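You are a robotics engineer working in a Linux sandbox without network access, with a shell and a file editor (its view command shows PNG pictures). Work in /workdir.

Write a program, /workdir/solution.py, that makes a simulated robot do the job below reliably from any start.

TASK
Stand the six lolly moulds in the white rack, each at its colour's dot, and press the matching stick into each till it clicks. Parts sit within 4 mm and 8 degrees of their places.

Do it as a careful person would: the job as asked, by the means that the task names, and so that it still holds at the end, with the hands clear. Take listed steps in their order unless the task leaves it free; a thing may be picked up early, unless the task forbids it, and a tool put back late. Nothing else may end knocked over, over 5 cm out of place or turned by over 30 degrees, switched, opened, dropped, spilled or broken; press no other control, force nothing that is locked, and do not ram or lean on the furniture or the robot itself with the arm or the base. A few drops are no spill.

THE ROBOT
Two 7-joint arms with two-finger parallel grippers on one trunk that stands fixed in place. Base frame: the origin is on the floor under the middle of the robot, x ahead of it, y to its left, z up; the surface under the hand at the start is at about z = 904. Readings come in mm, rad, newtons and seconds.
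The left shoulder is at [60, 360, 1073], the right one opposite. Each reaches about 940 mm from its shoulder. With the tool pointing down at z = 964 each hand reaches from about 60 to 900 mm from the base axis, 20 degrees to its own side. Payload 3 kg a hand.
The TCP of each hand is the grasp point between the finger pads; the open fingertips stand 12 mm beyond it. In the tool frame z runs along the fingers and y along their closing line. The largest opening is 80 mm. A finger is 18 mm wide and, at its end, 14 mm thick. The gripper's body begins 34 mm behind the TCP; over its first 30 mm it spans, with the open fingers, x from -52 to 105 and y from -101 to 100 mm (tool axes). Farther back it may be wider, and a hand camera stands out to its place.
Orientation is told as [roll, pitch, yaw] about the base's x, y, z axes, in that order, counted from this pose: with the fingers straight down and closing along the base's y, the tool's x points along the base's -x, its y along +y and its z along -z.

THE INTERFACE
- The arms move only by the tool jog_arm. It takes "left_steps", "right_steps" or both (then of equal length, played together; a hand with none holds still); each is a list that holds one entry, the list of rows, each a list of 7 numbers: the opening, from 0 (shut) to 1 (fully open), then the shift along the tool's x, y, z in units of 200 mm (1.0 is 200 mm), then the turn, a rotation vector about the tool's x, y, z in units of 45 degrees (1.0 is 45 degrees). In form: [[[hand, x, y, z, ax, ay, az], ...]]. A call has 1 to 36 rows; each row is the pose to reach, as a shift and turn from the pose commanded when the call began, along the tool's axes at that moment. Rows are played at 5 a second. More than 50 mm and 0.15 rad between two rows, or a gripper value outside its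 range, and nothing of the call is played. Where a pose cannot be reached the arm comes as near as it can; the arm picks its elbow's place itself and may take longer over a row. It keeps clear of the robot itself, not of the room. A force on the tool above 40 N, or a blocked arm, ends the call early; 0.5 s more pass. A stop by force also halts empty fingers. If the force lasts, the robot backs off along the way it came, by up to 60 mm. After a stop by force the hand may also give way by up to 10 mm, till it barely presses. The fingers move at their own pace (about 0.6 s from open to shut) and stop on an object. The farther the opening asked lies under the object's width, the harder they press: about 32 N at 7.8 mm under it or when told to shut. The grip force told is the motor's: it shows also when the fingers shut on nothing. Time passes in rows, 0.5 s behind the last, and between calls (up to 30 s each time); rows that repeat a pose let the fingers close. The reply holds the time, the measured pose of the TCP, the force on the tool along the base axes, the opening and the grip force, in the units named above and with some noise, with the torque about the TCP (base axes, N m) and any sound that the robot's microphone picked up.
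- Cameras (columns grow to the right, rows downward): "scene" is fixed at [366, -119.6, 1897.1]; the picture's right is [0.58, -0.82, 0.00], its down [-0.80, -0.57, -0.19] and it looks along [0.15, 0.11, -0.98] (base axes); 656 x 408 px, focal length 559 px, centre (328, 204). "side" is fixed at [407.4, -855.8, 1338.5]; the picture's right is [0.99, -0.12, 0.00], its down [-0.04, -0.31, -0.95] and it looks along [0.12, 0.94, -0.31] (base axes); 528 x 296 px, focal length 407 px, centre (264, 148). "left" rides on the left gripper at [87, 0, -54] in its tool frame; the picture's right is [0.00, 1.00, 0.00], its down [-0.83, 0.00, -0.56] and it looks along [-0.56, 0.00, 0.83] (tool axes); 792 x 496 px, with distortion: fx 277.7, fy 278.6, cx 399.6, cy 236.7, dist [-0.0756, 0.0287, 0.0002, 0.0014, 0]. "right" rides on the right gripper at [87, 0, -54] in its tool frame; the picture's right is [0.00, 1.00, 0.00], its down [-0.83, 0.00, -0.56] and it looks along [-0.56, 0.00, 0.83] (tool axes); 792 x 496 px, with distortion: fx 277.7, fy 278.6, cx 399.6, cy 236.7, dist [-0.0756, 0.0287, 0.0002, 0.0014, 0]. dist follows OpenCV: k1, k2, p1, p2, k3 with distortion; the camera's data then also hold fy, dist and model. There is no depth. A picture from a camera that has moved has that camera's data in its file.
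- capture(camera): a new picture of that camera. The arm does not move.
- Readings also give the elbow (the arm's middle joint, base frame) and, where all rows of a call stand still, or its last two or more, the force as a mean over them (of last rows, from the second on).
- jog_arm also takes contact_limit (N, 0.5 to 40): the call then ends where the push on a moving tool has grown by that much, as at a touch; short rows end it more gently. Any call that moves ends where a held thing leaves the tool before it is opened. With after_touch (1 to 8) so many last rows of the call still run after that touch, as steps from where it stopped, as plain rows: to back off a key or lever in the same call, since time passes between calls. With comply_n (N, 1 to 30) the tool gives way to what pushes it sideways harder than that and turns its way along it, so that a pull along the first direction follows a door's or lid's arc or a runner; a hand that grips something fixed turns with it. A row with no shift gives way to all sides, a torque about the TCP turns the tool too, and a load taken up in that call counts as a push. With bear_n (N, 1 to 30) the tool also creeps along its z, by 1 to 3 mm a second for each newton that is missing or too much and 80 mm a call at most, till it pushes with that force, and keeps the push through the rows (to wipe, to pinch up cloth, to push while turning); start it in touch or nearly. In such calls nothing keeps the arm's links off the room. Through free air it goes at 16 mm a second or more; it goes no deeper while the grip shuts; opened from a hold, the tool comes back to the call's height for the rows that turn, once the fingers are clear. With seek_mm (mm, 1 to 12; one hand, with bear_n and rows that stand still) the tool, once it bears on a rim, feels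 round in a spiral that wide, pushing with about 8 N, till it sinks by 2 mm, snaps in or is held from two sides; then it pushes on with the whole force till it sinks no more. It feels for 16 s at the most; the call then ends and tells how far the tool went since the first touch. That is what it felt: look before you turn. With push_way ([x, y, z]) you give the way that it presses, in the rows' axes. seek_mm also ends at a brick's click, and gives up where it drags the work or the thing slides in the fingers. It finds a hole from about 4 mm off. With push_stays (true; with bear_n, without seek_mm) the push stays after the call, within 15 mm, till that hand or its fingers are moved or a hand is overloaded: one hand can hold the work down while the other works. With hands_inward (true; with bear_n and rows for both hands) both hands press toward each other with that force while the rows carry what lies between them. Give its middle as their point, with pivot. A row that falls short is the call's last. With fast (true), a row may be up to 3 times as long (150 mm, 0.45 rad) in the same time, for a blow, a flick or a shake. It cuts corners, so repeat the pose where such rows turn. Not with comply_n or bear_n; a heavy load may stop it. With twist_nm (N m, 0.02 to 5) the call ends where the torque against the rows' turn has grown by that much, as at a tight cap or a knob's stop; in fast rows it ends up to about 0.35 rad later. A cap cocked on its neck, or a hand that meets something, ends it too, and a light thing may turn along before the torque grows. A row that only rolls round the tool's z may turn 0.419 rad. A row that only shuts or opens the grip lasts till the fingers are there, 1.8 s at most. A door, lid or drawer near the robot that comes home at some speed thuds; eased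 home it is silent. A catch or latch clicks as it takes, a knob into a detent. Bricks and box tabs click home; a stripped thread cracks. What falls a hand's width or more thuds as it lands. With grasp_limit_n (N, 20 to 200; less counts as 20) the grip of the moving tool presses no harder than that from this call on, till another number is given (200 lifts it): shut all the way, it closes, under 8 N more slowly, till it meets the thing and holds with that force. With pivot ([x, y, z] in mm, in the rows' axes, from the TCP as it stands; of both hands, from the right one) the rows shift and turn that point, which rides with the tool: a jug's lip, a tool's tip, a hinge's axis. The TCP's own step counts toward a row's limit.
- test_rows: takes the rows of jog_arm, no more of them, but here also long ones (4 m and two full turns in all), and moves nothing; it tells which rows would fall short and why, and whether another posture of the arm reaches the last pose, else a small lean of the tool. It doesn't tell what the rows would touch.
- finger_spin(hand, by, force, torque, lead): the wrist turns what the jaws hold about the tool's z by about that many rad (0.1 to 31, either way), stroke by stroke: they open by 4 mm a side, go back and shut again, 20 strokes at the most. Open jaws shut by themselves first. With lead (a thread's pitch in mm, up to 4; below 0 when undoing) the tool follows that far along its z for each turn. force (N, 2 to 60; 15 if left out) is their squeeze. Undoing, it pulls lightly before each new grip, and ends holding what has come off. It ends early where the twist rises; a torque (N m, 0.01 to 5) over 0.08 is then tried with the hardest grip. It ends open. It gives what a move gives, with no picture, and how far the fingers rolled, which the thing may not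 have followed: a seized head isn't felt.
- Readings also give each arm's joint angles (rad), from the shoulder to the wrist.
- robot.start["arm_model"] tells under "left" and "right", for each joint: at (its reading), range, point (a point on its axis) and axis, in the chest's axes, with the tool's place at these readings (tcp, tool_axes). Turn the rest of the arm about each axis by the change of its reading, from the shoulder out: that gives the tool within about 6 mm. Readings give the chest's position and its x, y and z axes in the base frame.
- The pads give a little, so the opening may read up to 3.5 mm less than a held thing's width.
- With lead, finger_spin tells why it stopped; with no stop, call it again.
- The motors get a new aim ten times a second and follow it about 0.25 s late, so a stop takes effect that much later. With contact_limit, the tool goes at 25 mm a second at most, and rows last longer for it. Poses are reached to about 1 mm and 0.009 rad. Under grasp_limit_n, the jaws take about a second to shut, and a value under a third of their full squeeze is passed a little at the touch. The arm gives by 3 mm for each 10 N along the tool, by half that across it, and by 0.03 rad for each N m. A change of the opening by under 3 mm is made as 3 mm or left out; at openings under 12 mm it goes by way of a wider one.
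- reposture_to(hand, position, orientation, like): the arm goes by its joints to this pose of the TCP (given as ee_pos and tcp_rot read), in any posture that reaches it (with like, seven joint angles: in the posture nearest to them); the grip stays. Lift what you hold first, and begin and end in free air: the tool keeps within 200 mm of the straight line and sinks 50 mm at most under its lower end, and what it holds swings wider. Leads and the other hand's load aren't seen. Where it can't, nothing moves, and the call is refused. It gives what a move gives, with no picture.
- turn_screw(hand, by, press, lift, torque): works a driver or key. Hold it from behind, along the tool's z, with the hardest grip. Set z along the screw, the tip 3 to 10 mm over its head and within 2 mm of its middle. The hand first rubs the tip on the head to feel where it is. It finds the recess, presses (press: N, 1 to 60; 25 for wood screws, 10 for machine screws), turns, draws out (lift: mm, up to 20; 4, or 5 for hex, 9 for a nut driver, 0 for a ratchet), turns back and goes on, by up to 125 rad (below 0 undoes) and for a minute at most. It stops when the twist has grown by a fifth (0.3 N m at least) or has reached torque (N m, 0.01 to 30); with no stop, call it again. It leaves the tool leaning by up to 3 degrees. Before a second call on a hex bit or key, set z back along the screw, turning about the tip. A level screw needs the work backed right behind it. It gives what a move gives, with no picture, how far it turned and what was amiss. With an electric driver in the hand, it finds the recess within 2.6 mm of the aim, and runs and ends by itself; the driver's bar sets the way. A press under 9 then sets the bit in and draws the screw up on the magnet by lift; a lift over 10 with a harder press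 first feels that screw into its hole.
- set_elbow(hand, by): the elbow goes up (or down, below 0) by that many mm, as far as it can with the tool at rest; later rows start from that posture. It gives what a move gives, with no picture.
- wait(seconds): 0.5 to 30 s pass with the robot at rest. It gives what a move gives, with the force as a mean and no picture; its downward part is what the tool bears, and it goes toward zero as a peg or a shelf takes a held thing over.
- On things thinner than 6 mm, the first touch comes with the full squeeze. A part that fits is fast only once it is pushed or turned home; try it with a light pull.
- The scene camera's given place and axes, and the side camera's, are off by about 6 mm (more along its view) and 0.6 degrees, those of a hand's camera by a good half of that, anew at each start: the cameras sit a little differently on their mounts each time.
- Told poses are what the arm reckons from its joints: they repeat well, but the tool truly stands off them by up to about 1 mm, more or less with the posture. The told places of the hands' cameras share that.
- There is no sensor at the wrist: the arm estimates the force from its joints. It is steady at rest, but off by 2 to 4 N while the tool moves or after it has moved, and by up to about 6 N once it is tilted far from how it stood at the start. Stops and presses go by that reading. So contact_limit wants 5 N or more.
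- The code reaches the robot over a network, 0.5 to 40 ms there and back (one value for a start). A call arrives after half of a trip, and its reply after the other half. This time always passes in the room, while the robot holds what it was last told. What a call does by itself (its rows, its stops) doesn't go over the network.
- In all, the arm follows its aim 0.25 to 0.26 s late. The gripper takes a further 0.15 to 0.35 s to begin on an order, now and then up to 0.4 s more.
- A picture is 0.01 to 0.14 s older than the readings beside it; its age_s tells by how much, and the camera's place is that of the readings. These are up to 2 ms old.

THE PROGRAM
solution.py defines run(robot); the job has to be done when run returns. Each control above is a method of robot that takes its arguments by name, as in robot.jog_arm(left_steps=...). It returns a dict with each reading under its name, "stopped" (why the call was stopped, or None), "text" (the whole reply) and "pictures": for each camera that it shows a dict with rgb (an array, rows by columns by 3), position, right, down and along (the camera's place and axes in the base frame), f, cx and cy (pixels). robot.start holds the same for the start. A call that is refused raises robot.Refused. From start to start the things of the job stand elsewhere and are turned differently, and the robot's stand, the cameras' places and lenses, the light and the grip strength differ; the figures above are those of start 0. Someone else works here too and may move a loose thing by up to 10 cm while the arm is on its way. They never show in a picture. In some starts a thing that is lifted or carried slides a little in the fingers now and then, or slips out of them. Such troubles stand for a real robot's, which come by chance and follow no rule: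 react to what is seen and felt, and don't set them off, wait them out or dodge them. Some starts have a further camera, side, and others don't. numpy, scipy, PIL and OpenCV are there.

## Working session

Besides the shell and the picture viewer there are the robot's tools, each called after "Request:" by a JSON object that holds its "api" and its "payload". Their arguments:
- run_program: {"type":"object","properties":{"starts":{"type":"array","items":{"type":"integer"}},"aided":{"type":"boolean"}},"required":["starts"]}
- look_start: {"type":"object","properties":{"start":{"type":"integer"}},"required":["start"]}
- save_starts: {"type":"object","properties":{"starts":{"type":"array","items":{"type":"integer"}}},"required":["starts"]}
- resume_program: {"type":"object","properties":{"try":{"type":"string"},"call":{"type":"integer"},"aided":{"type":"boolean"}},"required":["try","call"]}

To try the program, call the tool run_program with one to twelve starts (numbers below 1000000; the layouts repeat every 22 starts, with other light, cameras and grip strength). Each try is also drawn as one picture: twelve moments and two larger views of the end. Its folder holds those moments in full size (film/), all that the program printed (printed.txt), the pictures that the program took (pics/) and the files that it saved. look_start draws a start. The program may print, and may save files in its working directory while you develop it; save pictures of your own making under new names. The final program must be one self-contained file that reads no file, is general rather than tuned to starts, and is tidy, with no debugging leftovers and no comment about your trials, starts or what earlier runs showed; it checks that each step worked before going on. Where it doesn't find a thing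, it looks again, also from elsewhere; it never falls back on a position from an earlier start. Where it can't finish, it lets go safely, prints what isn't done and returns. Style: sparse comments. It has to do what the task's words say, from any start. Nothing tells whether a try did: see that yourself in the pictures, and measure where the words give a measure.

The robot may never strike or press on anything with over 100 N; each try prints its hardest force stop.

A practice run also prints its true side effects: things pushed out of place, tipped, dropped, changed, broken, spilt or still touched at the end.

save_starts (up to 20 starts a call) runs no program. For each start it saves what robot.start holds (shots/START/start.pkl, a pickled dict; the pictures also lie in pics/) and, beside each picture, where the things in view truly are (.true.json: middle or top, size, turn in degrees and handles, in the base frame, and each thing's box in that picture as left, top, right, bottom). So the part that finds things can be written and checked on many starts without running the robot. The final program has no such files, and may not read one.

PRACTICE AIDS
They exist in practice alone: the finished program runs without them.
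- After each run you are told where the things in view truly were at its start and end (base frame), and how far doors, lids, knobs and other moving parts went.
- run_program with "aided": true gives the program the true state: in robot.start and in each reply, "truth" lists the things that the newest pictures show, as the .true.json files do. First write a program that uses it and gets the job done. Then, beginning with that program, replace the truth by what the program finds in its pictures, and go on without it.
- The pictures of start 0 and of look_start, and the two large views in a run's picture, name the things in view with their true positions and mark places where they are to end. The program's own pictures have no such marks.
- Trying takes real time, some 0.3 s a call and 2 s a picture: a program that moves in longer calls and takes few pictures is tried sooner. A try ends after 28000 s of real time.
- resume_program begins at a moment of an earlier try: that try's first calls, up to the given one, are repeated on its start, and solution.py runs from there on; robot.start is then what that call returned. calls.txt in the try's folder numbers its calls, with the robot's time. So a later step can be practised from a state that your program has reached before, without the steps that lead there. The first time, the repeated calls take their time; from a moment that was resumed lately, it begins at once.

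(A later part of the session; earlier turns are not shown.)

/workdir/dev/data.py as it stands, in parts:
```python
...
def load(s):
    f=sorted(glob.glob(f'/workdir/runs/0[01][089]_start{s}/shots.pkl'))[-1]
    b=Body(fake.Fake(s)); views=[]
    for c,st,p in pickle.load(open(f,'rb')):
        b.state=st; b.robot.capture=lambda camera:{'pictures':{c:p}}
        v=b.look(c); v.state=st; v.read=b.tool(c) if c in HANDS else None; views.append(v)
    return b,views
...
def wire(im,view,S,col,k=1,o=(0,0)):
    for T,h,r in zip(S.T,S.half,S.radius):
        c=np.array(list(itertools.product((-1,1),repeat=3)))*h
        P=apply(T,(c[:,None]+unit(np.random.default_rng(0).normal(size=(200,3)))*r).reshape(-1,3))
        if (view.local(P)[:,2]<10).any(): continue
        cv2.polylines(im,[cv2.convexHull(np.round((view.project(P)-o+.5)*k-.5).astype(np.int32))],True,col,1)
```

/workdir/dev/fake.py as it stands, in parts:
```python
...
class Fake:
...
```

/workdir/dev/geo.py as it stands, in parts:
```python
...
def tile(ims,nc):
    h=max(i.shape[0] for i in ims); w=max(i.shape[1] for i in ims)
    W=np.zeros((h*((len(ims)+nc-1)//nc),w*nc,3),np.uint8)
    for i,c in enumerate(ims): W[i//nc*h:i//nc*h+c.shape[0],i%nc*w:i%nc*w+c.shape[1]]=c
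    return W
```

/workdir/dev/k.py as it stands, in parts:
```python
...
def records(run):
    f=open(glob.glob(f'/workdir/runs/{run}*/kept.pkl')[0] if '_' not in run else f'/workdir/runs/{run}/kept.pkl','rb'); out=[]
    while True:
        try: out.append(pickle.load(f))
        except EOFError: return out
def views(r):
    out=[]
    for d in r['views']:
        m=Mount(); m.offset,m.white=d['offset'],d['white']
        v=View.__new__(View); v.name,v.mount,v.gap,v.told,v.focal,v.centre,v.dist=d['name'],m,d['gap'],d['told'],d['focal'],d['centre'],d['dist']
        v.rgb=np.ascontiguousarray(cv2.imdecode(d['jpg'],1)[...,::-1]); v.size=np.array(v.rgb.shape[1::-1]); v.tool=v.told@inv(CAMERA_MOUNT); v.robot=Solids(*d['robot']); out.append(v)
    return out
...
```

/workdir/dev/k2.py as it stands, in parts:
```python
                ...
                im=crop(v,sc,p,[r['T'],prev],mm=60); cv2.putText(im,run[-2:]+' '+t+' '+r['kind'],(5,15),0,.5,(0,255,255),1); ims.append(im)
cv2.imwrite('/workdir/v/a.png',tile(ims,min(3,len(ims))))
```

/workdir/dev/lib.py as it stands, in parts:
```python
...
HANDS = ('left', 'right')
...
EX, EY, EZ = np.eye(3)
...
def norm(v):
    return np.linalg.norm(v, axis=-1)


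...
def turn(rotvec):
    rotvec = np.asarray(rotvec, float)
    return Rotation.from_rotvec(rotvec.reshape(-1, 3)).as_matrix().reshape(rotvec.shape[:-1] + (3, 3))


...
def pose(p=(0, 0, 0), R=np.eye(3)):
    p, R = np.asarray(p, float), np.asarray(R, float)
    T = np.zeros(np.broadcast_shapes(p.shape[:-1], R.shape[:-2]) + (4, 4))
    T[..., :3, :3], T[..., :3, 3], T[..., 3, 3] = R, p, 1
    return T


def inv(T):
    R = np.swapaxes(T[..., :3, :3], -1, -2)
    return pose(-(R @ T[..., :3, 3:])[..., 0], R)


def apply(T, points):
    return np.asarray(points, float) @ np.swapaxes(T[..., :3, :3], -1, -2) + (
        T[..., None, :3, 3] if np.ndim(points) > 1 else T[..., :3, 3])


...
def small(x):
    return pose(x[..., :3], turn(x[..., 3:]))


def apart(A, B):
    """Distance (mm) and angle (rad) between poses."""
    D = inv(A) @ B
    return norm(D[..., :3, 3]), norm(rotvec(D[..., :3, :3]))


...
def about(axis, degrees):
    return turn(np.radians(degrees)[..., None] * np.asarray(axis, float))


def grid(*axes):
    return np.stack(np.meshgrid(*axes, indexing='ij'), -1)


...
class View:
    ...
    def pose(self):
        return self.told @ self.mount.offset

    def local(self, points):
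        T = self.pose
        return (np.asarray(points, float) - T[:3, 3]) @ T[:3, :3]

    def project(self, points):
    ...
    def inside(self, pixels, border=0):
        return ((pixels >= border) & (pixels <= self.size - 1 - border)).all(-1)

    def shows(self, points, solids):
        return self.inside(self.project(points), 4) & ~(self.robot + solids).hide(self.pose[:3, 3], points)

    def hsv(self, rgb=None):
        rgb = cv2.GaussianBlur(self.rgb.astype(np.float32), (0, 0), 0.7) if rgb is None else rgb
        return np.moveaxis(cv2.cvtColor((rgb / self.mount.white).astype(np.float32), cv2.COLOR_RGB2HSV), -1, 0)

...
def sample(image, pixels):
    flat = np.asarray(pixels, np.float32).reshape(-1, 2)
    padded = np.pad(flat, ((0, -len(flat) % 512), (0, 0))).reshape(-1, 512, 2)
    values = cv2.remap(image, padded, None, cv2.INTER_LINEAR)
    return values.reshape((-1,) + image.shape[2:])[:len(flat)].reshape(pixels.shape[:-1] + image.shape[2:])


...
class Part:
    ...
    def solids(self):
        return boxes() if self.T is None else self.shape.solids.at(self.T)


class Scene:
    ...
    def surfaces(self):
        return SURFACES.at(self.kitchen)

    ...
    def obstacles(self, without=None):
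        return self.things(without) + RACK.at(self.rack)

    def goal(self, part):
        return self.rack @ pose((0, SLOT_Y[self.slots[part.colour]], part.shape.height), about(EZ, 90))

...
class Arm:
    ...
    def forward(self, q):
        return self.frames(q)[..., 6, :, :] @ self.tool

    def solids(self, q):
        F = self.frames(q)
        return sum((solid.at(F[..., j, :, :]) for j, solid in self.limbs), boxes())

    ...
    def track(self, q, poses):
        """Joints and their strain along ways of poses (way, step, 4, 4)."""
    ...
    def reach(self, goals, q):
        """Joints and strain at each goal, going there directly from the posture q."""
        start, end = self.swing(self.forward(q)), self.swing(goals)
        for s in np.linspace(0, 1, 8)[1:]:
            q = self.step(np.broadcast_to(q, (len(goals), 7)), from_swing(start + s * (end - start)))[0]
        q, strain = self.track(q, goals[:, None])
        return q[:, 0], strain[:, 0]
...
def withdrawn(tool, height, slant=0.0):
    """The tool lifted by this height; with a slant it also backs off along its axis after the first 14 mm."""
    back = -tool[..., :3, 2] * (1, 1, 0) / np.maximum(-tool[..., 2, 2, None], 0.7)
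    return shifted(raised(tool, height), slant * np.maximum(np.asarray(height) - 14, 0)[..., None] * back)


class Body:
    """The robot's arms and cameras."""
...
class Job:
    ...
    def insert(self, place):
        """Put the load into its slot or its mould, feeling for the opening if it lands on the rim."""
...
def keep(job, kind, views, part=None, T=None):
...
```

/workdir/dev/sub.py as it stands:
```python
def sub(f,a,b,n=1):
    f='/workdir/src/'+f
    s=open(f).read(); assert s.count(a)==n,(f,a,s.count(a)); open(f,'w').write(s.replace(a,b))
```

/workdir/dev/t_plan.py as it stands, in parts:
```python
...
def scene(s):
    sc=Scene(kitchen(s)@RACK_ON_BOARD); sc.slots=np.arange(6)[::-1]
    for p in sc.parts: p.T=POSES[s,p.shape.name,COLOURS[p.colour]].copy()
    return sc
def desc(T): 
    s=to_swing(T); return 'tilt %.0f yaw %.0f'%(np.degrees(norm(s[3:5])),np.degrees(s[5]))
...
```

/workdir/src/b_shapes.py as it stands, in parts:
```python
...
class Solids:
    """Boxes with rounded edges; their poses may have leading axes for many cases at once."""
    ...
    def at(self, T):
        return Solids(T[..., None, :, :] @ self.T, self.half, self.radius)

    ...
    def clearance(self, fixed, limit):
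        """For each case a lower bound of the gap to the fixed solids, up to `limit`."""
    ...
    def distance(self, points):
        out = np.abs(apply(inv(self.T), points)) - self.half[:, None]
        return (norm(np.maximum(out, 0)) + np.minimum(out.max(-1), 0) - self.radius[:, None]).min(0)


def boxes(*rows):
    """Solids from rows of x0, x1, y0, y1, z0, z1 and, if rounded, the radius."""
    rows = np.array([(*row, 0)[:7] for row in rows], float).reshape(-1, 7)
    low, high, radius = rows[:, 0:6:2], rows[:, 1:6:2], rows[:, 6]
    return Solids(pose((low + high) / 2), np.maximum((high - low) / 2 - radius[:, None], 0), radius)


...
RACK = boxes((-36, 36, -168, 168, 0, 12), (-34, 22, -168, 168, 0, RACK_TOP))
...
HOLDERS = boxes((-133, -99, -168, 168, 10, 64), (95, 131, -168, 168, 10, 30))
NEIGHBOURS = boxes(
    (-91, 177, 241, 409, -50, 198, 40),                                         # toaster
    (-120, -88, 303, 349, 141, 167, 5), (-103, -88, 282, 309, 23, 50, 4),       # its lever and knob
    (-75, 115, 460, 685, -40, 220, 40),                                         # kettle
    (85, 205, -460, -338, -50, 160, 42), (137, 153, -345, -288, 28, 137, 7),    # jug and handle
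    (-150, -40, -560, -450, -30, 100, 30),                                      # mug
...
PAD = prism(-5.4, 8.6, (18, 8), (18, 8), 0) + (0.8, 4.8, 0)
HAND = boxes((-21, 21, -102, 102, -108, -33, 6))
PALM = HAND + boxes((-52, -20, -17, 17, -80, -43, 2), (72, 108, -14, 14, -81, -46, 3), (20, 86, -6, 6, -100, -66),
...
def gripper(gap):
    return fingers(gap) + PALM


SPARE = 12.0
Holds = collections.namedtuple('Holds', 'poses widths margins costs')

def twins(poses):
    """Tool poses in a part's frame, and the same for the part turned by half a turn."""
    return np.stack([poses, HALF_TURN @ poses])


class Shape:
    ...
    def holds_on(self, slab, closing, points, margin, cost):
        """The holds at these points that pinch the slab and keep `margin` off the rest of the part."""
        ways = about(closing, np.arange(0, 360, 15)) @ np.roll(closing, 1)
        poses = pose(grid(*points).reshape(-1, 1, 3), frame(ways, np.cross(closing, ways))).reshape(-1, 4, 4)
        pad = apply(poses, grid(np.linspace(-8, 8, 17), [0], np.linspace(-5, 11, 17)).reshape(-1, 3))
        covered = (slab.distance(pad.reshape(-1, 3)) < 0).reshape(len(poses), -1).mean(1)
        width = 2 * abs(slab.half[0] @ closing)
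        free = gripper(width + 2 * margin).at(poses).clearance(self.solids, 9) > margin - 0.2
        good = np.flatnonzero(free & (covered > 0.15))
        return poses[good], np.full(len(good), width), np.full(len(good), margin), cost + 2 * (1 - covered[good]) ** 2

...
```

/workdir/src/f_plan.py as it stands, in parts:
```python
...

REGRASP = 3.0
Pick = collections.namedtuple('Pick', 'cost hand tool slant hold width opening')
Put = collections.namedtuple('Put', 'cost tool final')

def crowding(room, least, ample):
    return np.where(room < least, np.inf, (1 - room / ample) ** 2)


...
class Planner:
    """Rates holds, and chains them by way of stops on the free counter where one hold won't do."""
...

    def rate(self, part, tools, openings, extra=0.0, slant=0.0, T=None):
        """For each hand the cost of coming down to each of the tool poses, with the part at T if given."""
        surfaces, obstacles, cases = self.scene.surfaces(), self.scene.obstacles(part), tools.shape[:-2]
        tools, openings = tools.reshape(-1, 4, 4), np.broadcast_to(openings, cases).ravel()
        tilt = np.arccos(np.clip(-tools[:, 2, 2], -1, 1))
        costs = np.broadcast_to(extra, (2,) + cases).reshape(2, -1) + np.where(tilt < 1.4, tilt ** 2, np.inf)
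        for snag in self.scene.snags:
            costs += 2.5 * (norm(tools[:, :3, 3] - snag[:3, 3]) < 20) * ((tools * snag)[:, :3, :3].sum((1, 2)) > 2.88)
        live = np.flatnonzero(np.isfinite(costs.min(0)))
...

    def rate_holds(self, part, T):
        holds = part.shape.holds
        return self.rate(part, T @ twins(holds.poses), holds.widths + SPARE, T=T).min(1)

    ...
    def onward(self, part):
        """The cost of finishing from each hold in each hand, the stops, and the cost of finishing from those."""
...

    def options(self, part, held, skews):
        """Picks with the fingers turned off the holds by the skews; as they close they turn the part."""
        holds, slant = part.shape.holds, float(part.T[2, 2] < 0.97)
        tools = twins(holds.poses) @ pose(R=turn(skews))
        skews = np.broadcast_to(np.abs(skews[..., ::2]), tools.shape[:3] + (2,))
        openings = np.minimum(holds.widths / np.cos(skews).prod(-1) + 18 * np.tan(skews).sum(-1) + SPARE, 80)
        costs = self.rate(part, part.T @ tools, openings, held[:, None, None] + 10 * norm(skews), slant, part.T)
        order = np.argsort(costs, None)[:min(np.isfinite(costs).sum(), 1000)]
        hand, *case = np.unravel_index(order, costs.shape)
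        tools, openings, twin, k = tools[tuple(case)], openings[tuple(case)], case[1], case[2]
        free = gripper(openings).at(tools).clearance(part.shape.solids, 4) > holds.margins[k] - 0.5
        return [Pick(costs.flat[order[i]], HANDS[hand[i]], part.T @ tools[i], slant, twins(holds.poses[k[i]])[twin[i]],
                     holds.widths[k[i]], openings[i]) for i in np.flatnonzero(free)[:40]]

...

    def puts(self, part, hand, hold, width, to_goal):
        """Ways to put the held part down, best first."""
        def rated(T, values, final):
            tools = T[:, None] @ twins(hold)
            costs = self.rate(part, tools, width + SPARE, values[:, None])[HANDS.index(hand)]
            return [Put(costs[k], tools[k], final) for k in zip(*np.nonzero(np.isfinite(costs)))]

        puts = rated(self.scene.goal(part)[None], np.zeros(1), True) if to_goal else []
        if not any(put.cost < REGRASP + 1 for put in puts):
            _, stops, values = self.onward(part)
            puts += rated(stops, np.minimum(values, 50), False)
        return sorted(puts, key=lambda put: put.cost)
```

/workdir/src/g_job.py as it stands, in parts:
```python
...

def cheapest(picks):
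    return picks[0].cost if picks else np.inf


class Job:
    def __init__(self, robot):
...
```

```bash
cd /workdir/dev; cat > v_stuck.py <<'E'
from t_plan import *
ims=[]
for s,i in ((1,2),(5,2),(11,2),(17,7)):
    b,V=load(s); sc=scene(s); p=sc.parts[i]; P=p.T[:3,3]
    V=[v for v in V if v.name in HANDS and v.shows(P[None],sc.obstacles(p))[0]]
    V=sorted(V,key=lambda v:norm(v.pose[:3,3]-P))[:2]
    for v in V:
        c=v.project(P); rr=130*v.focal[0]/norm(v.local(P)); size=330; k=size/2/rr; o=c-rr
        im=cv2.warpAffine(np.ascontiguousarray(v.rgb[...,::-1]),np.array([[k,0,-o[0]*k],[0,k,-o[1]*k]]),(size,size),flags=cv2.INTER_CUBIC)
        N=NEIGHBOURS.at(sc.kitchen); wire(im,v,Solids(N.T[:1],N.half[:1],N.radius[:1]),(255,0,255),k,o)
        cv2.putText(im,'%d'%s,(5,15),0,.5,(0,255,255),1); ims.append(im)
cv2.imwrite('/workdir/v/a.png',tile(ims,4))
E
OMP_NUM_THREADS=1 python3 v_stuck.py
```

```text
(no output)
```

View /workdir/v/a.png

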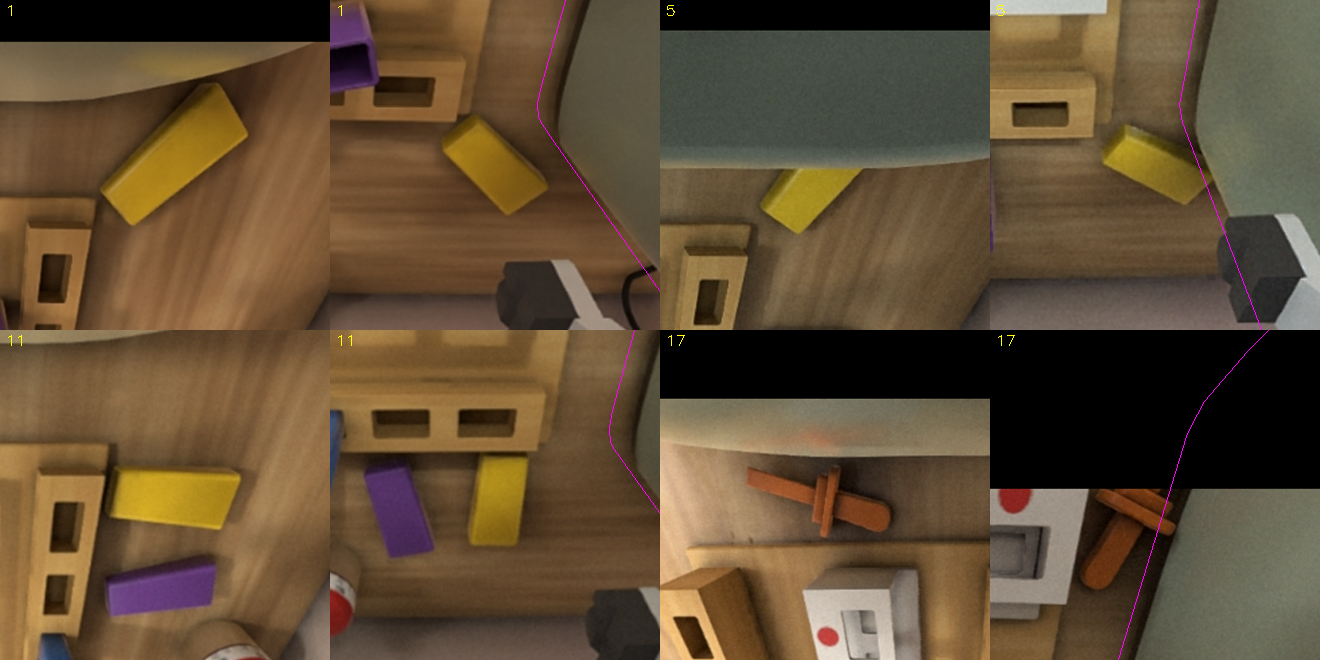

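```bash
cd /workdir/dev; cat > t_why.py <<'E'
import sys; sys.path.insert(0,'/workdir/dev')
from t_plan import *
NN='toast lever knob kettle jug jughandle mug timer teapot spout teahandle packet wall cupb shelf shelf2'.split()
def why(b,sc,p,n=150,lim=(.6,.15,.9)):
    G=p.shape.holds; rng=np.random.default_rng(1); acc=[]
    for _ in range(n//15):
        sk=rng.uniform(-1,1,(15,2,len(G.costs),3))*lim
        tools=(twins(G.poses)@pose(R=turn(sk))); a=np.abs(sk[...,::2])
        op=np.minimum(G.widths/np.cos(a).prod(-1)+18*np.tan(a).sum(-1)+SPARE,80).ravel(); k=np.broadcast_to(np.arange(len(G.costs)),sk.shape[:3]).ravel(); sk=sk.reshape(-1,3)
        tools=p.T@tools.reshape(-1,4,4); L=np.flatnonzero(-tools[:,2,2]>.17)
        L=L[gripper(op[L]).at(tools[L]).clearance(sc.surfaces(),9)>.5]
        L=L[gripper(op[L]).at(tools[L]).clearance(sc.obstacles(p),9)>-3]
        L=L[gripper(op[L]).at(tools[L]).clearance(p.solids(),9)>G.margins[k[L]]-.5]
        acc.append((tools[L],op[L],k[L],sk[L]))
    tools,op,k,sk=map(np.concatenate,zip(*acc))
    N=NEIGHBOURS.at(sc.kitchen); H=HOLDERS.at(sc.kitchen)
    obs={NN[i]:Solids(N.T[i:i+1],N.half[i:i+1],N.radius[i:i+1]) for i in range(len(NN))}
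    obs.update({n:Solids(H.T[i:i+1],H.half[i:i+1],H.radius[i:i+1]) for i,n in enumerate(('sholder','mholder'))}); obs['rack']=RACK.at(sc.rack)
    obs.update({q.name:q.solids() for q in sc.parts if q is not p})
    way=withdrawn(tools[:,None],np.array([0,14,32,55,80]),1.)
    R=np.array([gripper(op[:,None]).at(way).clearance(o,12).min(1) for o in obs.values()]); names=list(obs)
    load=p.solids().at(way[:,2:]@inv(tools)[:,None]).clearance(sc.obstacles(p),8).min(1)
    arm=[];Q=[]
    for h in HANDS:
        a=b.arms[h]; w=withdrawn(tools[:,None],np.array([70,14,0]),1.); j,st=a.track(a.reach(w[:,0],a.rest)[0],w)
        arm.append(np.c_[st.max(1),a.solids(j[:,:2]).clearance(sc.surfaces()+sc.obstacles(p),25).min(1)]); Q.append(j[:,1])
    arm=np.array(arm); ok=(np.isfinite(arm[...,0])&(arm[...,1]>3)).any(0)
    score=np.minimum(R.min(0),8)-8*norm(sk[:,::2])
    print(p.name,len(tools),'geometric',(R.min(0)>1.5).sum(),'arm too',(ok&(R.min(0)>1.5)).sum())
    for sel in (ok,~ok):
      shown=[]
      for i in [i for i in np.argsort(-score) if sel[i]]:
        if any(apart(tools[i],tools[m])[1]<.5 for m in shown): continue
        shown.append(i); o=np.argsort(R[:,i])[:2]
        print('   ',desc(tools[i]),'dir',tools[i][:2,2].round(1),G.poses[k[i],:3,3],np.degrees(sk[i,[2,0]]).round(),'w%d'%G.widths[k[i]],*['%s %.0f'%(names[j],R[j,i]) for j in o],'load %.0f'%load[i],'arm',arm[:,i].ravel(),'' if ok[i] else (Q[0][i],Q[1][i]))
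        if len(shown)==3: break
if __name__=='__main__':
  for a in sys.argv[1:]:
    s,kind,col=a.split(','); s=int(s); b=Body(fake.Fake(s)); sc=scene(s); p=[q for q in sc.parts if q.name==col+' '+kind][0]
    for q in sc.parts:
        if q is not p and q.T[2,2]>.99 and q.shape is p.shape: q.T=None
    print(s,end=' '); why(b,sc,p)
E
OMP_NUM_THREADS=1 python3 t_why.py 1,mould,yellow 5,mould,yellow 11,mould,yellow 17,stick,orange | sed 's/array//g; s/  */ /g'; grep -h -A8 '"name": "toaster"' ../shots/1/pics/*.true.json | head -3 | cut -c1-50; python3 - <<'E'
import json,glob
for f in glob.glob('/workdir/shots/1/pics/*.true.json')[:3]:
    d=json.load(open(f)); d=d if isinstance(d,list) else d.get('things',d)
    print([t for t in d if t['name']=='toaster'])
E
```

```text
1 yellow mould 34 geometric 11 arm too 0
 tilt 27 yaw 82 dir [0.1 0.5] [0. 8.5 5. ] [-30. -17.] w39 toast 8 lever 12 load 8 arm [ inf -43. inf -39.8] (([ 0.4, 1.3, 0.1, 0.3, -0.6, 1.6, 1.9]), ([ 0.4, 1.3, 0.3, 0.4, 0.1, 1.1, -1. ]))
 tilt 26 yaw -113 dir [0.1 0.4] [ 0. -8.5 -28. ] [-16. 12.] w39 mholder 5 toast 6 load 8 arm [ inf -35.8 inf 22.3] (([ 0.4, 1.3, 0.1, 0.3, -0.5, 1.6, -1.5]), ([ 0.5, 1.3, 0. , 0.5, 0.3, 1.1, -3.9]))
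 tilt 54 yaw -97 dir [0.1 0.8] [ 0. -8.5 5. ] [-22. 29.] w39 mholder -0 toast 7 load 8 arm [ inf -56.4 inf 25. ] (([ 0.5, 1.6, -0.6, 0.1, -0.2, 1.9, -1.4]), ([0.2, 1.1, 0.5, 0.9, 0.6, 0.7, 1.6]))
5 yellow mould 14 geometric 2 arm too 0
 tilt 13 yaw 73 dir [-0. 0.2] [ 0. 8.5 -28. ] [-12. -4.] w39 toast 4 mholder 10 load 6 arm [ inf -108.5 inf -98. ] (([ 0.3, 1.9, -0.2, 0. , -0.1, 2.4, 1.6]), ([ 0.6, 1.8, 0.2, 0. , 0. , 2.2, -0.8]))
 tilt 37 yaw -111 dir [0.2 0.6] [ 0. -8.5 -12. ] [-8. 4.] w39 toast 1 mholder 1 load 7 arm [ inf -123.2 inf -84.6] (([ 0.2, 1.9, -0.6, 0. , -0. , 2.1, -1.6]), ([ 0.4, 1.8, 0.2, 0. , 0.2, 1.5, -3.9]))
 tilt 11 yaw -100 dir [-0. 0.2] [ 0. -8.5 -12. ] [-19. 3.] w39 toast -2 lever 12 load 7 arm [ inf -126.5 inf -75.7] (([ 0.5, 1.1, -0.1, 0.6, 0. , 1.5, -1.4]), ([ 0.3, 1. , 0.2, 0.6, -0. , 1.4, 2.2]))
11 yellow mould 304 geometric 149 arm too 1
 tilt 37 yaw -142 dir [0.5 0.3] [ 0. -8.5 30. ] [-35. 18.] w39 purple mould 4 timer 11 load 4 arm [ 0.7 -30.7 1.1 4.7] 
 tilt 8 yaw -8 dir [-0.1 0.1] [0. 8.5 5. ] [ 6. -2.] w39 purple mould 9 toast 12 load 8 arm [ inf -109.6 inf -96.7] (([ 0.4, 1.8, -0. , 0.1, -0. , 2.4, 0.2]), ([ 0.5, 1.8, 0.1, -0. , 0. , 2. , 0.6]))
 tilt 6 yaw 164 dir [-0.1 -0. ] [ 0. -8.5 -12. ] [15. -3.] w39 wall 10 toast 12 load 8 arm [ inf -70.6 inf -91.6] (([ 0.4, 1.6, 0. , 0.2, 0. , 1.9, -3. ]), ([ 0.5, 1.8, 0. , -0. , 0. , 2.2, -2.4]))
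 tilt 17 yaw -31 dir [ 0.3 -0.1] [ 0. 8.5 21. ] [27. 10.] w39 toast 8 purple mould 9 load 8 arm [ 0.3 -37.3 inf -41.2] (([ 0.3, 1.1, 0.1, 0.8, -0.1, 0.9, -0.1]), ([ 0.6, 1.5, 0.2, 0.2, -0.4, 1.6, 1. ]))
17 orange stick 2 geometric 0 arm too 0
 tilt 16 yaw 81 dir [0.2 0.2] [-24.5 18. 5.3] [-14. 18.] w3 rack -3 sholder 3 load 7 arm [ inf 11.2 0. 25. ] 
{"time_s": 0.0, "things": [{"name": "red lolly mou
--
{"time_s": 0.0, "things": [{"name": "red lolly mou
[{'name': 'toaster', 'centre': [692.0, 230.0, 999.0], 'size': [170.0, 270.0, 190.0], 'yaw': -90.0, 'tilt': 0, 'foot_top_z': [904.0, 1094.0], 'box': [282, 75, 378, 156]}]
[{'name': 'toaster', 'centre': [692.0, 230.0, 999.0], 'size': [170.0, 270.0, 190.0], 'yaw': -90.0, 'tilt': 0, 'foot_top_z': [904.0, 1094.0], 'box': [104, 26, 222, 183]}]
[{'name': 'toaster', 'centre': [692.0, 230.0, 999.0], 'size': [170.0, 270.0, 190.0], 'yaw': -90.0, 'tilt': 0, 'foot_top_z': [904.0, 1094.0], 'box': [668, 153, 838, 374]}]
```

```bash
cd /workdir/dev; cat > t_cem.py <<'E'
import sys; sys.path.insert(0,'/workdir/dev')
from t_plan import *
from t_why import NN
def evaluate(b,sc,p,hand,k,tw,X,detail=False):
    G=p.shape.holds; hold=twins(G.poses[k]@pose(X[:,:3]*(1,0,1),about(EY,np.degrees(X[:,4]))))[tw,np.arange(len(k))]
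    t=hold@pose(R=turn(X[:,3:]*(1,0,1))); a=np.abs(X[:,3::2])
    op=np.minimum(G.widths[k]/np.cos(a).prod(-1)+18*np.tan(a).sum(-1)+SPARE+X[:,1],80); tools=p.T@t
    M={}
    M['surf']=gripper(op).at(tools).clearance(sc.surfaces(),9)*3
    M['part']=(gripper(op).at(t).clearance(p.shape.solids,9)-G.margins[k]+1)*3
    pad=apply(hold,grid(np.linspace(-8,8,7),[0],np.linspace(-5,11,7)).reshape(-1,3))
    d=p.shape.solids.distance(pad.reshape(-1,3)).reshape(len(k),-1); M['cover']=-np.sort(d,1)[:,7]*5+2
    way=withdrawn(tools[:,None],np.array([0,14,32,55,80]),1.)
    M['obst']=gripper(op[:,None]).at(way).clearance(sc.obstacles(p),12).min(1)
    M['load']=p.solids().at(way[:,2:]@inv(tools)[:,None]).clearance(sc.obstacles(p),8).min(1)+4
    arm=b.arms[hand]; w=withdrawn(tools[:,None],np.array([70,14,0]),1.); j,st=arm.track(arm.reach(w[:,0],arm.rest)[0],w)
    miss=apart(arm.forward(j),w)[0].max(1); room=np.minimum(j-arm.low,arm.high-j)-.08; room[...,3]=np.minimum(room[...,3],j[...,3]-.62)
    M['reach']=np.where(miss>1,-miss/3,20); M['joint']=room.min((1,2))*50+2
    M['arm']=arm.solids(j[:,:2]).clearance(sc.surfaces()+sc.obstacles(p),25).min(1)-1.5
    m=np.array(list(M.values())); cost=(np.maximum(6-m,0)**1.5).sum(0)+12*norm(X[:,3::2])+30*np.maximum(a-(.6,.85),0).sum(1)
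    if detail: return cost,M,tools,j
    return cost
def cem(b,sc,p,hand,gens=25,n=500):
    rng=np.random.default_rng(0); G=p.shape.holds; N=6000
    k=rng.integers(len(G.costs),size=N); tw=rng.integers(2,size=N); X=rng.triangular(-1,0,1,(N,6))*(2,0,2,.6,.15,.85)
    up=-(p.T@twins(G.poses[k])[tw,np.arange(N)])[:,2,2]>.3; k,tw,X=k[up],tw[up],X[up]
    c=evaluate(b,sc,p,hand,k,tw,X)
    for g in range(gens):
        o=np.argsort(c); seen=collections.Counter(); keep=[]
        for i in o:
            seen[k[i],tw[i]]+=1
            if seen[k[i],tw[i]]<=3: keep.append(i)
            if len(keep)>=max(20,120-6*g): break
        k,tw,X,c=k[keep],tw[keep],X[keep],c[keep]; i=rng.integers(len(k),size=n)
        Y=X[i]+rng.normal(size=(n,6))*(2,1,2,.12,.12,.12)*rng.uniform(.15,1,(n,1))
        c=np.r_[c,evaluate(b,sc,p,hand,k[i],tw[i],Y)]; k,tw,X=np.r_[k,k[i]],np.r_[tw,tw[i]],np.vstack([X,Y])
    o=np.argsort(c)[:60]; c,M,tools,j=evaluate(b,sc,p,hand,k[o],tw[o],X[o],True); shown=[]
    for i in range(len(o)):
        if any(apart(tools[i],tools[m])[1]<.5 for m in shown): continue
        shown.append(i)
        print('  ',hand[0],'%.0f'%c[i],desc(tools[i]),'dir',tools[i][:2,2].round(1),apply(inv(p.T),tools[i][:3,3]),np.degrees(X[o[i],[5,3]]).round(),'w%d'%G.widths[k[o[i]]],*['%s %.1f'%(n,v[i]) for n,v in M.items() if v[i]<5],j[i,2])
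        if len(shown)==2: break
if __name__=='__main__':
  for a in sys.argv[1:]:
    s,kind,col=a.split(','); s=int(s); b=Body(fake.Fake(s)); sc=scene(s); p=[q for q in sc.parts if q.name==col+' '+kind][0]
    for q in sc.parts:
        if q is not p and q.shape is p.shape: q.T=None
    print(a)
    for h in HANDS: cem(b,sc,p,h)
E
(OMP_NUM_THREADS=1 python3 t_cem.py 1,mould,yellow 5,mould,yellow 19,mould,yellow >/tmp/a.txt 2>&1 & OMP_NUM_THREADS=1 python3 t_cem.py 11,mould,yellow 17,stick,orange 17,mould,yellow > /tmp/b.txt 2>&1; wait); cat /tmp/a.txt /tmp/b.txt | sed 's/  */ /g'
```

```text
1,mould,yellow
 l 2 tilt 31 yaw -124 dir [0.3 0.4] [ 0. 15.6 -38.1] [-7. 6.] w39 [ 0.4 0.9 0.2 1. -0.7 1.2 -1.4]
 r 4 tilt 20 yaw 66 dir [0.3 0.2] [ 0. 16. -37.1] [-19. 4.] w39 [ 0.5 1.2 0.2 0.7 -0.2 0.9 -0.6]
5,mould,yellow
 l 208 tilt 42 yaw -121 dir [0.4 0.5] [ 0. 15.9 -31.6] [ -4. -11.] w39 obst -7.9 load 4.8 reach -14.1 joint -8.0 arm 1.5 [ 0.5 1.3 -0.1 0.5 -0.6 1.2 -1.4]
 l 272 tilt 13 yaw 77 dir [0.2 0. ] [ 0. 13.4 -31.9] [-17. 14.] w39 surf 2.0 obst -4.8 load -3.6 reach -17.6 joint -7.5 arm -3.6 [ 0.4 1.3 0.1 0.4 -0.2 1.2 1.8]
 r 39 tilt 45 yaw -99 dir [0.3 0.6] [ 0. 16.6 -34.3] [-22. -0.] w39 obst -4.6 [0.3 1.2 0.2 0.7 0.5 0.7 1.8]
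19,mould,yellow
 l 3 tilt 24 yaw 72 dir [0.2 0.3] [ 0. 16.7 -2.6] [10. 8.] w39 [ 0.2 1. 0.4 0.9 -0.8 1.3 1.9]
 l 4 tilt 59 yaw -107 dir [0.4 0.7] [ 0. 19.4 20.4] [ 0. -19.] w39 [ 0.4 1.1 0.3 0.9 -1.3 1.5 -1. ]
 r 0 tilt 73 yaw -96 dir [0.1 0.9] [ 0. 16.8 31.4] [ 0. -0.] w39 [0.3 1.2 0.2 0.7 1.2 0.9 1.4]
11,mould,yellow
 l 5 tilt 29 yaw -162 dir [0.3 0.3] [ 0. 18. -19.9] [-17. 18.] w39 [ 0.4 1. 0.1 1. -0.6 1.1 -2.1]
 r 2 tilt 35 yaw 178 dir [0.5 0.2] [ 0. 15.1 27.9] [1. 9.] w39 [ 0.5 1.2 0. 0.7 -0.2 0.6 -2.5]
17,stick,orange
 l 14 tilt 7 yaw 77 dir [0. 0.1] [-21.8 20.2 5.3] [-7. 10.] w3 obst 0.8 [-0.2 0.4 0.5 2. -0.4 0.9 1.9]
 r 10 tilt 8 yaw 84 dir [0. 0.1] [-21.8 20.9 5.3] [-14. 11.] w3 obst 2.5 [ 0.6 0.9 0.3 1.1 -0.2 1.1 -0.6]
17,mould,yellow
 l 4 tilt 15 yaw 172 dir [0.2 0.2] [ 0. 14.9 15.2] [17. 9.] w39 [ 0.3 1. -0.1 0.9 -0.2 1.1 -2.9]
 l 6 tilt 4 yaw -21 dir [0. 0.1] [ 0. 11.6 -7.9] [30. -1.] w39 [ 0.2 1. 0.1 1. -0.2 1.2 -0.1]
 r 33 tilt 35 yaw -138 dir [0.5 0.3] [ 0. 14.6 -41.4] [-30. 14.] w39 cover 2.9 obst 0.8 arm 1.8 [ 0.6 1.2 0. 0.7 -0. 0.6 -3.2]
```

```bash
cd /workdir/dev; cat > t_toast.py <<'E'
from k import *
V=[]
for run in ('013_start25','013_start26','013_start29','013_start31','013_start36','012_start10'):
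    for r in records(run):
        if r['kind']=='survey' or r['kind']=='hover':
            for v in views(r):
                if v.name in HANDS: v.K=r['kitchen']; V.append(v)
print(len(V))
zs=(8,25,50,80,110,140,165,180); P=grid(np.arange(-120,200,1.5),np.arange(215,335,1.5),zs); free=np.zeros(P.shape[:3]); 
for v in V:
    h,s,val=v.hsv(); wood=((h>15)&(h<38)&(s>.36)&(val>35)).astype(np.float32)
    wood=cv2.erode(wood,np.ones((2,2)))
    W=apply(v.K,P.reshape(-1,3)); px=v.project(W); ok=v.inside(px,3)&(v.local(W)[:,2]>30)
    free+=(sample(wood,px)*ok).reshape(free.shape)
N=Solids(NEIGHBOURS.T[:1],NEIGHBOURS.half[:1],NEIGHBOURS.radius[:1]); ims=[]
for i,z in enumerate(zs):
    im=cv2.cvtColor((255-np.clip(free[:,:,i]*30,0,200)).astype(np.uint8).T.copy(),cv2.COLOR_GRAY2BGR); im=cv2.resize(im,None,fx=3,fy=3,interpolation=0)
    d=cv2.resize(N.distance(P[:,:,i].reshape(-1,3)).reshape(P.shape[:2]).T.astype(np.float32),None,fx=3,fy=3); im[np.abs(d)<.3]=(255,0,255); im[np.abs(d+10)<.3]=(0,160,0)
    cv2.putText(im,str(z),(300,200),0,.7,(0,0,255),2); ims.append(im)
cv2.imwrite('/workdir/v/a.png',np.vstack([np.hstack(ims[i:i+2]) for i in range(0,8,2)]))
E
OMP_NUM_THREADS=1 python3 t_toast.py
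```

```text
457
```

View /workdir/v/a.png

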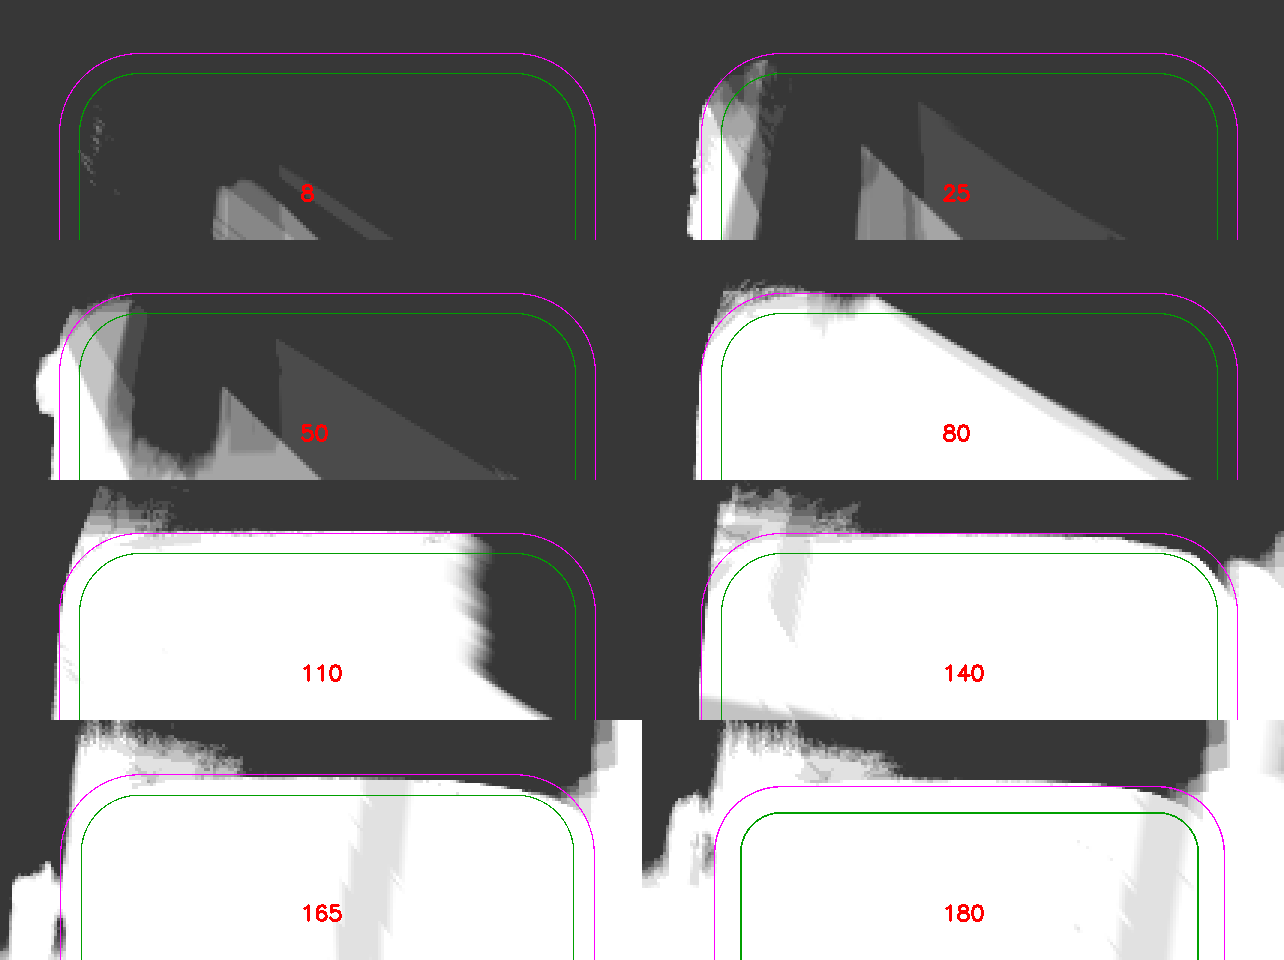

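```bash
cd /workdir && cp -r src /tmp/src_v2 && python3 - <<'E'
import sys; sys.path.insert(0,'dev')
from sub import sub
sub('b_shapes.py',"(-91, 177, 241, 409, -50, 198, 40),  ","(-92, 177, 241, 409, -60, 206, 52),  ")
sub('b_shapes.py',"'poses widths margins costs'","'poses widths costs'")
sub('b_shapes.py',"""        pad = apply(poses, grid(np.linspace(-8, 8, 17), [0], np.linspace(-5, 11, 17)).reshape(-1, 3))
        covered = (slab.distance(pad.reshape(-1, 3)) < 0).reshape(len(poses), -1).mean(1)
""","""        covered = (slab.distance(apply(poses, PAD_POINTS).reshape(-1, 3)) < 0).reshape(len(poses), -1).mean(1)
""")
sub('b_shapes.py',"np.full(len(good), width), np.full(len(good), margin), cost","np.full(len(good), width), cost")
sub('b_shapes.py',"""HAND = boxes(""","""PAD_POINTS = grid(np.linspace(-8, 8, 9), [0], np.linspace(-5, 11, 11)).reshape(-1, 3)
HAND = boxes(""")
s=open('src/f_plan.py').read()
a=s.index("    def rate(self"); b=s.index("    def rate_holds")
s=s[:a]+'''    def rate(self, part, tools, openings, extra=0.0, T=None, slant=0.0, most=COSTLY):
        """For each hand the cost, if under `most`, of coming down to each tool pose; the part lies at T if given."""
        surfaces, obstacles, cases = self.scene.surfaces(), self.scene.obstacles(part), tools.shape[:-2]
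        tools, openings = tools.reshape(-1, 4, 4), np.broadcast_to(openings, cases).ravel()
        tilt = np.arccos(np.clip(-tools[:, 2, 2], -1, 1))
        costs = np.broadcast_to(extra, (2,) + cases).reshape(2, -1) + np.where(tilt < 1.4, tilt ** 2, np.inf)
        for snag in self.scene.snags:
            costs += 2.5 * (norm(tools[:, :3, 3] - snag[:3, 3]) < 20) * ((tools * snag)[:, :3, :3].sum((1, 2)) > 2.88)
        live = np.flatnonzero(costs.min(0) < most)
        costs[:, live] += crowding(gripper(openings[live]).at(tools[live]).clearance(surfaces, 4), 0.7, 4)
        room = np.full(len(tools), 12.0)
        for height in (0, 14, 32, 55, 80):
            live = np.flatnonzero(costs.min(0) + crowding(room, 2, 12, 8) < most)
            lifted = withdrawn(tools[live], height, slant)
            room[live] = np.minimum(room[live], gripper(openings[live]).at(lifted).clearance(obstacles, 12))
            if slant and height > 14:
                load = part.solids().at(lifted @ inv(tools[live]))
                room[live] = np.minimum(room[live], load.clearance(obstacles, 8) + 4)
        costs += crowding(room, 2, 12, 8)
        if T is not None:
            live = np.flatnonzero(costs.min(0) < most)
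            passing = gripper(openings[live, None]).at(withdrawn(tools[live, None], np.array([0, 7, 14, 24]), slant))
            costs[:, live] += crowding(passing.clearance(part.shape.solids.at(T), 3.5).min(1), 0.5, 3.5, 3)
        for row, arm in zip(costs, self.arms.values()):
            live, others = np.split(np.argsort(row), [min((row < most).sum(), 1500)])
            row[others] = np.inf
            if len(live):
                way = withdrawn(tools[live, None], np.array([70, 14, 0]), slant)
                joints, strain = arm.track(arm.reach(way[:, 0], arm.rest)[0], way)
                free = arm.solids(joints[:, :2]).clearance(surfaces + obstacles, 25).min(1)
                row[live] += 2 * strain.max(1) + crowding(free, 5, 25, 3)
        return np.where(costs < most, costs, np.inf).reshape((2,) + cases)

'''+s[b:]
a=s.index("    def options(self"); b=s.index("    def puts(self")
s=s[:a]+'''    def options(self, part, held, bases, changes, most):
        """The best picks for holds that are shifted, turned and skewed; skewed fingers turn the part as they close."""
        holds, slant, k = part.shape.holds, float(part.T[2, 2] < 0.97), bases % len(part.shape.holds.costs)
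        kept = twins(holds.poses).reshape(-1, 4, 4)[bases] @ small(changes * (1, 0, 1, 0, 1, 0))
        skews, widths, angles = turn(changes[:, 3:] * (1, 0, 1)), holds.widths[k], np.abs(changes[:, 3::2])
        openings = np.minimum(widths / np.cos(angles).prod(-1) + 18 * np.tan(angles).sum(-1) + SPARE + changes[:, 1], 80)
        extra = held[:, k] + 10 * norm(angles) + 40 * np.maximum(angles - (0.5, 0.8), 0).sum(1) + 0.1 * norm(changes[:, :3])
        tools = part.T @ kept @ pose(R=skews)
        costs = self.rate(part, tools, openings, extra, part.T, slant, most)
        order = np.argsort(costs, None)[:min(np.isfinite(costs).sum(), 400)]
        hands, cases = np.unravel_index(order, costs.shape)
        costs = costs[hands, cases] + 60 * np.maximum(0.28 - overlap(part.shape, kept[cases], skews[cases], widths[cases]), 0)
        return [Pick(cost, HANDS[hand], tools[i], slant, kept[i], widths[i], openings[i], bases[i], changes[i])
                for cost, hand, i in zip(costs, hands, cases)]

    def picks(self, part, effort):
        """Ways to take the part, best first; with effort also by way of stops, and bettered in so many rounds."""
        holds = part.shape.holds
        held = self.onward(part)[0] if effort else self.rate_holds(part, self.scene.goal(part)) + holds.costs
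        bases = np.arange(2 * len(holds.costs))
        picks = fittest(self.options(part, held, bases, np.zeros((len(bases), 6)), COSTLY))
        for generation in range(effort):
            if cheapest(picks) < held.min() + 5:
                break
            if generation % 10 == 0 or not picks:
                parents = np.tile(bases, 8)
                changes = self.random.triangular(-1, 0, 1, (len(parents), 6)) * (5, 0, 6, 0.6, 0.15, 0.85)
            else:
                chosen = [picks[i] for i in (self.random.random(500) ** 2 * len(picks)).astype(int)]
                parents = np.array([pick.base for pick in chosen])
                changes = [pick.change for pick in chosen] + (self.random.normal(size=(500, 6)) * (2, 1, 2, 0.12, 0.12, 0.12)
                                                              * self.random.uniform(0.15, 1, (500, 1)))
            picks = fittest(picks + self.options(part, held, parents, changes, 400))
        return [pick for pick in picks if pick.cost < COSTLY]

'''+s[b:]
s=s.replace("""REGRASP = 3.0
Pick = collections.namedtuple('Pick', 'cost hand tool slant hold width opening')""","""REGRASP, COSTLY = 3.0, 50.0
Pick = collections.namedtuple('Pick', 'cost hand tool slant hold width opening base change')""")
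s=s.replace('''def crowding(room, least, ample):
    return np.where(room < least, np.inf, (1 - room / ample) ** 2)
''','''def crowding(room, least, ample, weight=1):
    return weight * (1 - np.maximum(room, 0) / ample) ** 2 + 10 * np.maximum(least - room, 0)


def cheapest(picks):
    return picks[0].cost if picks else np.inf


def fittest(picks):
    """The cheapest picks, but only two for one hand and hold."""
    counts, kept = collections.Counter(), []
    for pick in sorted(picks, key=lambda pick: pick.cost):
        counts[pick.hand, pick.base] += 1
        kept += [pick] * (counts[pick.hand, pick.base] <= 2)
    return kept[:80]


def overlap(shape, holds, skews, widths):
    """The share of the worse placed pad that meets the part as the fingers close."""
    pads, ways = PAD_POINTS @ skews.transpose(0, 2, 1), skews[:, None, :, 1]
    shares = []
    for side in (0.35, -0.35):
        points = pads + ways * ((side * widths[:, None] - pads[..., 1]) / ways[..., 1])[..., None]
        shares.append((shape.solids.distance(apply(holds, points).reshape(-1, 3)) < 0).reshape(-1, len(PAD_POINTS)).mean(1))
    return np.minimum(*shares)
''')
s=s.replace("holds.widths + SPARE, T=T)","holds.widths + SPARE, T=T, most=15)").replace("np.minimum(values, 50)","np.minimum(values, 30)")
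open('src/f_plan.py','w').write(s)
sub('g_job.py','''def cheapest(picks):
    return picks[0].cost if picks else np.inf


''','')
E
bash dev/build.sh; cd dev; cat > t_plan2.py <<'E'
from t_plan import *
eff=int(sys.argv[1])
for a in sys.argv[2:]:
    s,kind,col=a.split(','); s=int(s); b=Body(fake.Fake(s)); sc=scene(s); p=[q for q in sc.parts if q.name==col+' '+kind][0]
    for q in sc.parts:
        if q is not p and q.T[2,2]>.99 and q.shape is p.shape: q.T=None
    for seed in range(2):
        P=Planner(sc,b.arms,np.random.default_rng(seed)); t0=time.time(); P.onward(p); t1=time.time(); o=P.picks(p,eff); t2=time.time()
        if not o: print(a,'STUCK %.1f'%(t2-t1)); continue
        k=o[0]; sk=turn(k.change[3:]*(1,0,1))
        print(a,'%.0f'%k.cost,k.hand[0],desc(k.tool),k.hold[:3,3],'w%.0f op %.0f'%(k.width,k.opening),np.degrees(k.change[[5,3]]).round(),'cl %.1f'%gripper(k.opening).at(k.tool).clearance(sc.obstacles(p),12),
          'low %.1f'%gripper(k.opening).at(k.tool).clearance(sc.surfaces(),12),'ov %.2f'%overlap(p.shape,k.hold[None],sk[None],np.array([k.width]))[0],'t %.1f %.1f'%(t1-t0,t2-t1))
E
(OMP_NUM_THREADS=1 python3 t_plan2.py 30 1,mould,yellow 5,mould,yellow 19,mould,yellow 9,mould,orange 1,stick,orange >/tmp/a.txt 2>&1 & OMP_NUM_THREADS=1 python3 t_plan2.py 30 11,mould,yellow 17,stick,orange 17,mould,yellow 0,stick,orange 7,mould,yellow > /tmp/b.txt 2>&1; wait); cat /tmp/a.txt /tmp/b.txt | sed 's/  */ /g'
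```

```text
1,mould,yellow 18 l tilt 33 yaw -124 [ 0. 15.1 -34.3] w39 op 56 [-7. 6.] cl 3.2 low 9.1 ov 0.26 t 3.9 3.8
1,mould,yellow 19 l tilt 33 yaw -123 [ 0. 14.7 -34.7] w39 op 56 [-7. 6.] cl 3.0 low 9.0 ov 0.26 t 3.8 3.8
5,mould,yellow 33 r tilt 53 yaw -111 [ 0. 45.9 -31.8] w39 op 52 [-9. 2.] cl 9.8 low 12.0 ov 0.00 t 3.9 4.1
5,mould,yellow 33 r tilt 49 yaw -111 [ 0. 43.7 -43.3] w39 op 55 [-10. 1.] cl 11.0 low 12.0 ov 0.00 t 3.8 4.1
19,mould,yellow 9 r tilt 58 yaw -99 [ 0. 15.5 22.9] w39 op 52 [ 1. -3.] cl 10.1 low 12.0 ov 0.40 t 3.7 4.1
19,mould,yellow 8 r tilt 58 yaw -100 [ 0. 16.4 23.1] w39 op 53 [ 1. -3.] cl 10.6 low 12.0 ov 0.34 t 3.7 4.0
9,mould,orange 11 r tilt 15 yaw -89 [ 0. 14.5 4.6] w39 op 63 [ 18. -13.] cl 9.5 low 1.1 ov 0.29 t 3.3 4.1
9,mould,orange 11 r tilt 8 yaw 76 [ 0. 10.5 -11.8] w39 op 71 [33. 6.] cl 10.7 low 3.6 ov 0.65 t 3.3 4.1
1,stick,orange 8 r tilt 33 yaw 8 [13.9 0. 38.9] w12 op 26 [10. 9.] cl 7.0 low 2.7 ov 0.34 t 1.9 3.8
1,stick,orange 14 r tilt 17 yaw 97 [ 23.5 -14. 5.3] w4 op 21 [13. -4.] cl 10.7 low 12.0 ov 0.28 t 2.0 3.9
11,mould,yellow 14 r tilt 34 yaw 177 [ 0. 15.1 18.4] w39 op 54 [2. 8.] cl 5.7 low 3.1 ov 0.29 t 3.9 3.9
11,mould,yellow 13 r tilt 33 yaw 178 [ 0. 15.3 18.6] w39 op 52 [2. 8.] cl 6.5 low 3.6 ov 0.29 t 3.7 3.9
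17,stick,orange 27 r tilt 8 yaw 87 [-21.3 18.9 5.3] w4 op 22 [-18. 13.] cl 1.9 low 7.4 ov 0.20 t 2.0 3.9
17,stick,orange 27 r tilt 7 yaw 86 [-21.7 20.3 5.3] w4 op 27 [-16. 10.] cl 2.1 low 10.1 ov 0.15 t 2.0 3.9
17,mould,yellow 14 l tilt 12 yaw 166 [ 0. 13.8 6.8] w39 op 66 [23. 6.] cl 11.4 low 2.3 ov 0.38 t 3.8 4.0
17,mould,yellow 13 l tilt 13 yaw 166 [ 0. 15.3 6.5] w39 op 63 [23. 6.] cl 11.1 low 3.8 ov 0.29 t 3.7 4.1
0,stick,orange 15 r tilt 11 yaw 13 [-11.7 20.5 5.3] w4 op 25 [-11. 5.] cl 4.8 low 12.0 ov 0.30 t 1.9 3.9
0,stick,orange 15 r tilt 23 yaw -4 [20.3 16.5 5.3] w4 op 21 [ 4. -9.] cl 4.7 low 8.6 ov 0.30 t 1.9 4.0
7,mould,yellow 8 r tilt 31 yaw 108 [12.6 0. 20.6] w23 op 45 [ 4. 22.] cl 11.2 low 12.0 ov 0.87 t 3.4 3.9
7,mould,yellow 6 r tilt 33 yaw 103 [13.4 0. 28.6] w23 op 48 [ 8. 24.] cl 10.8 low 12.0 ov 0.81 t 3.5 4.2
```

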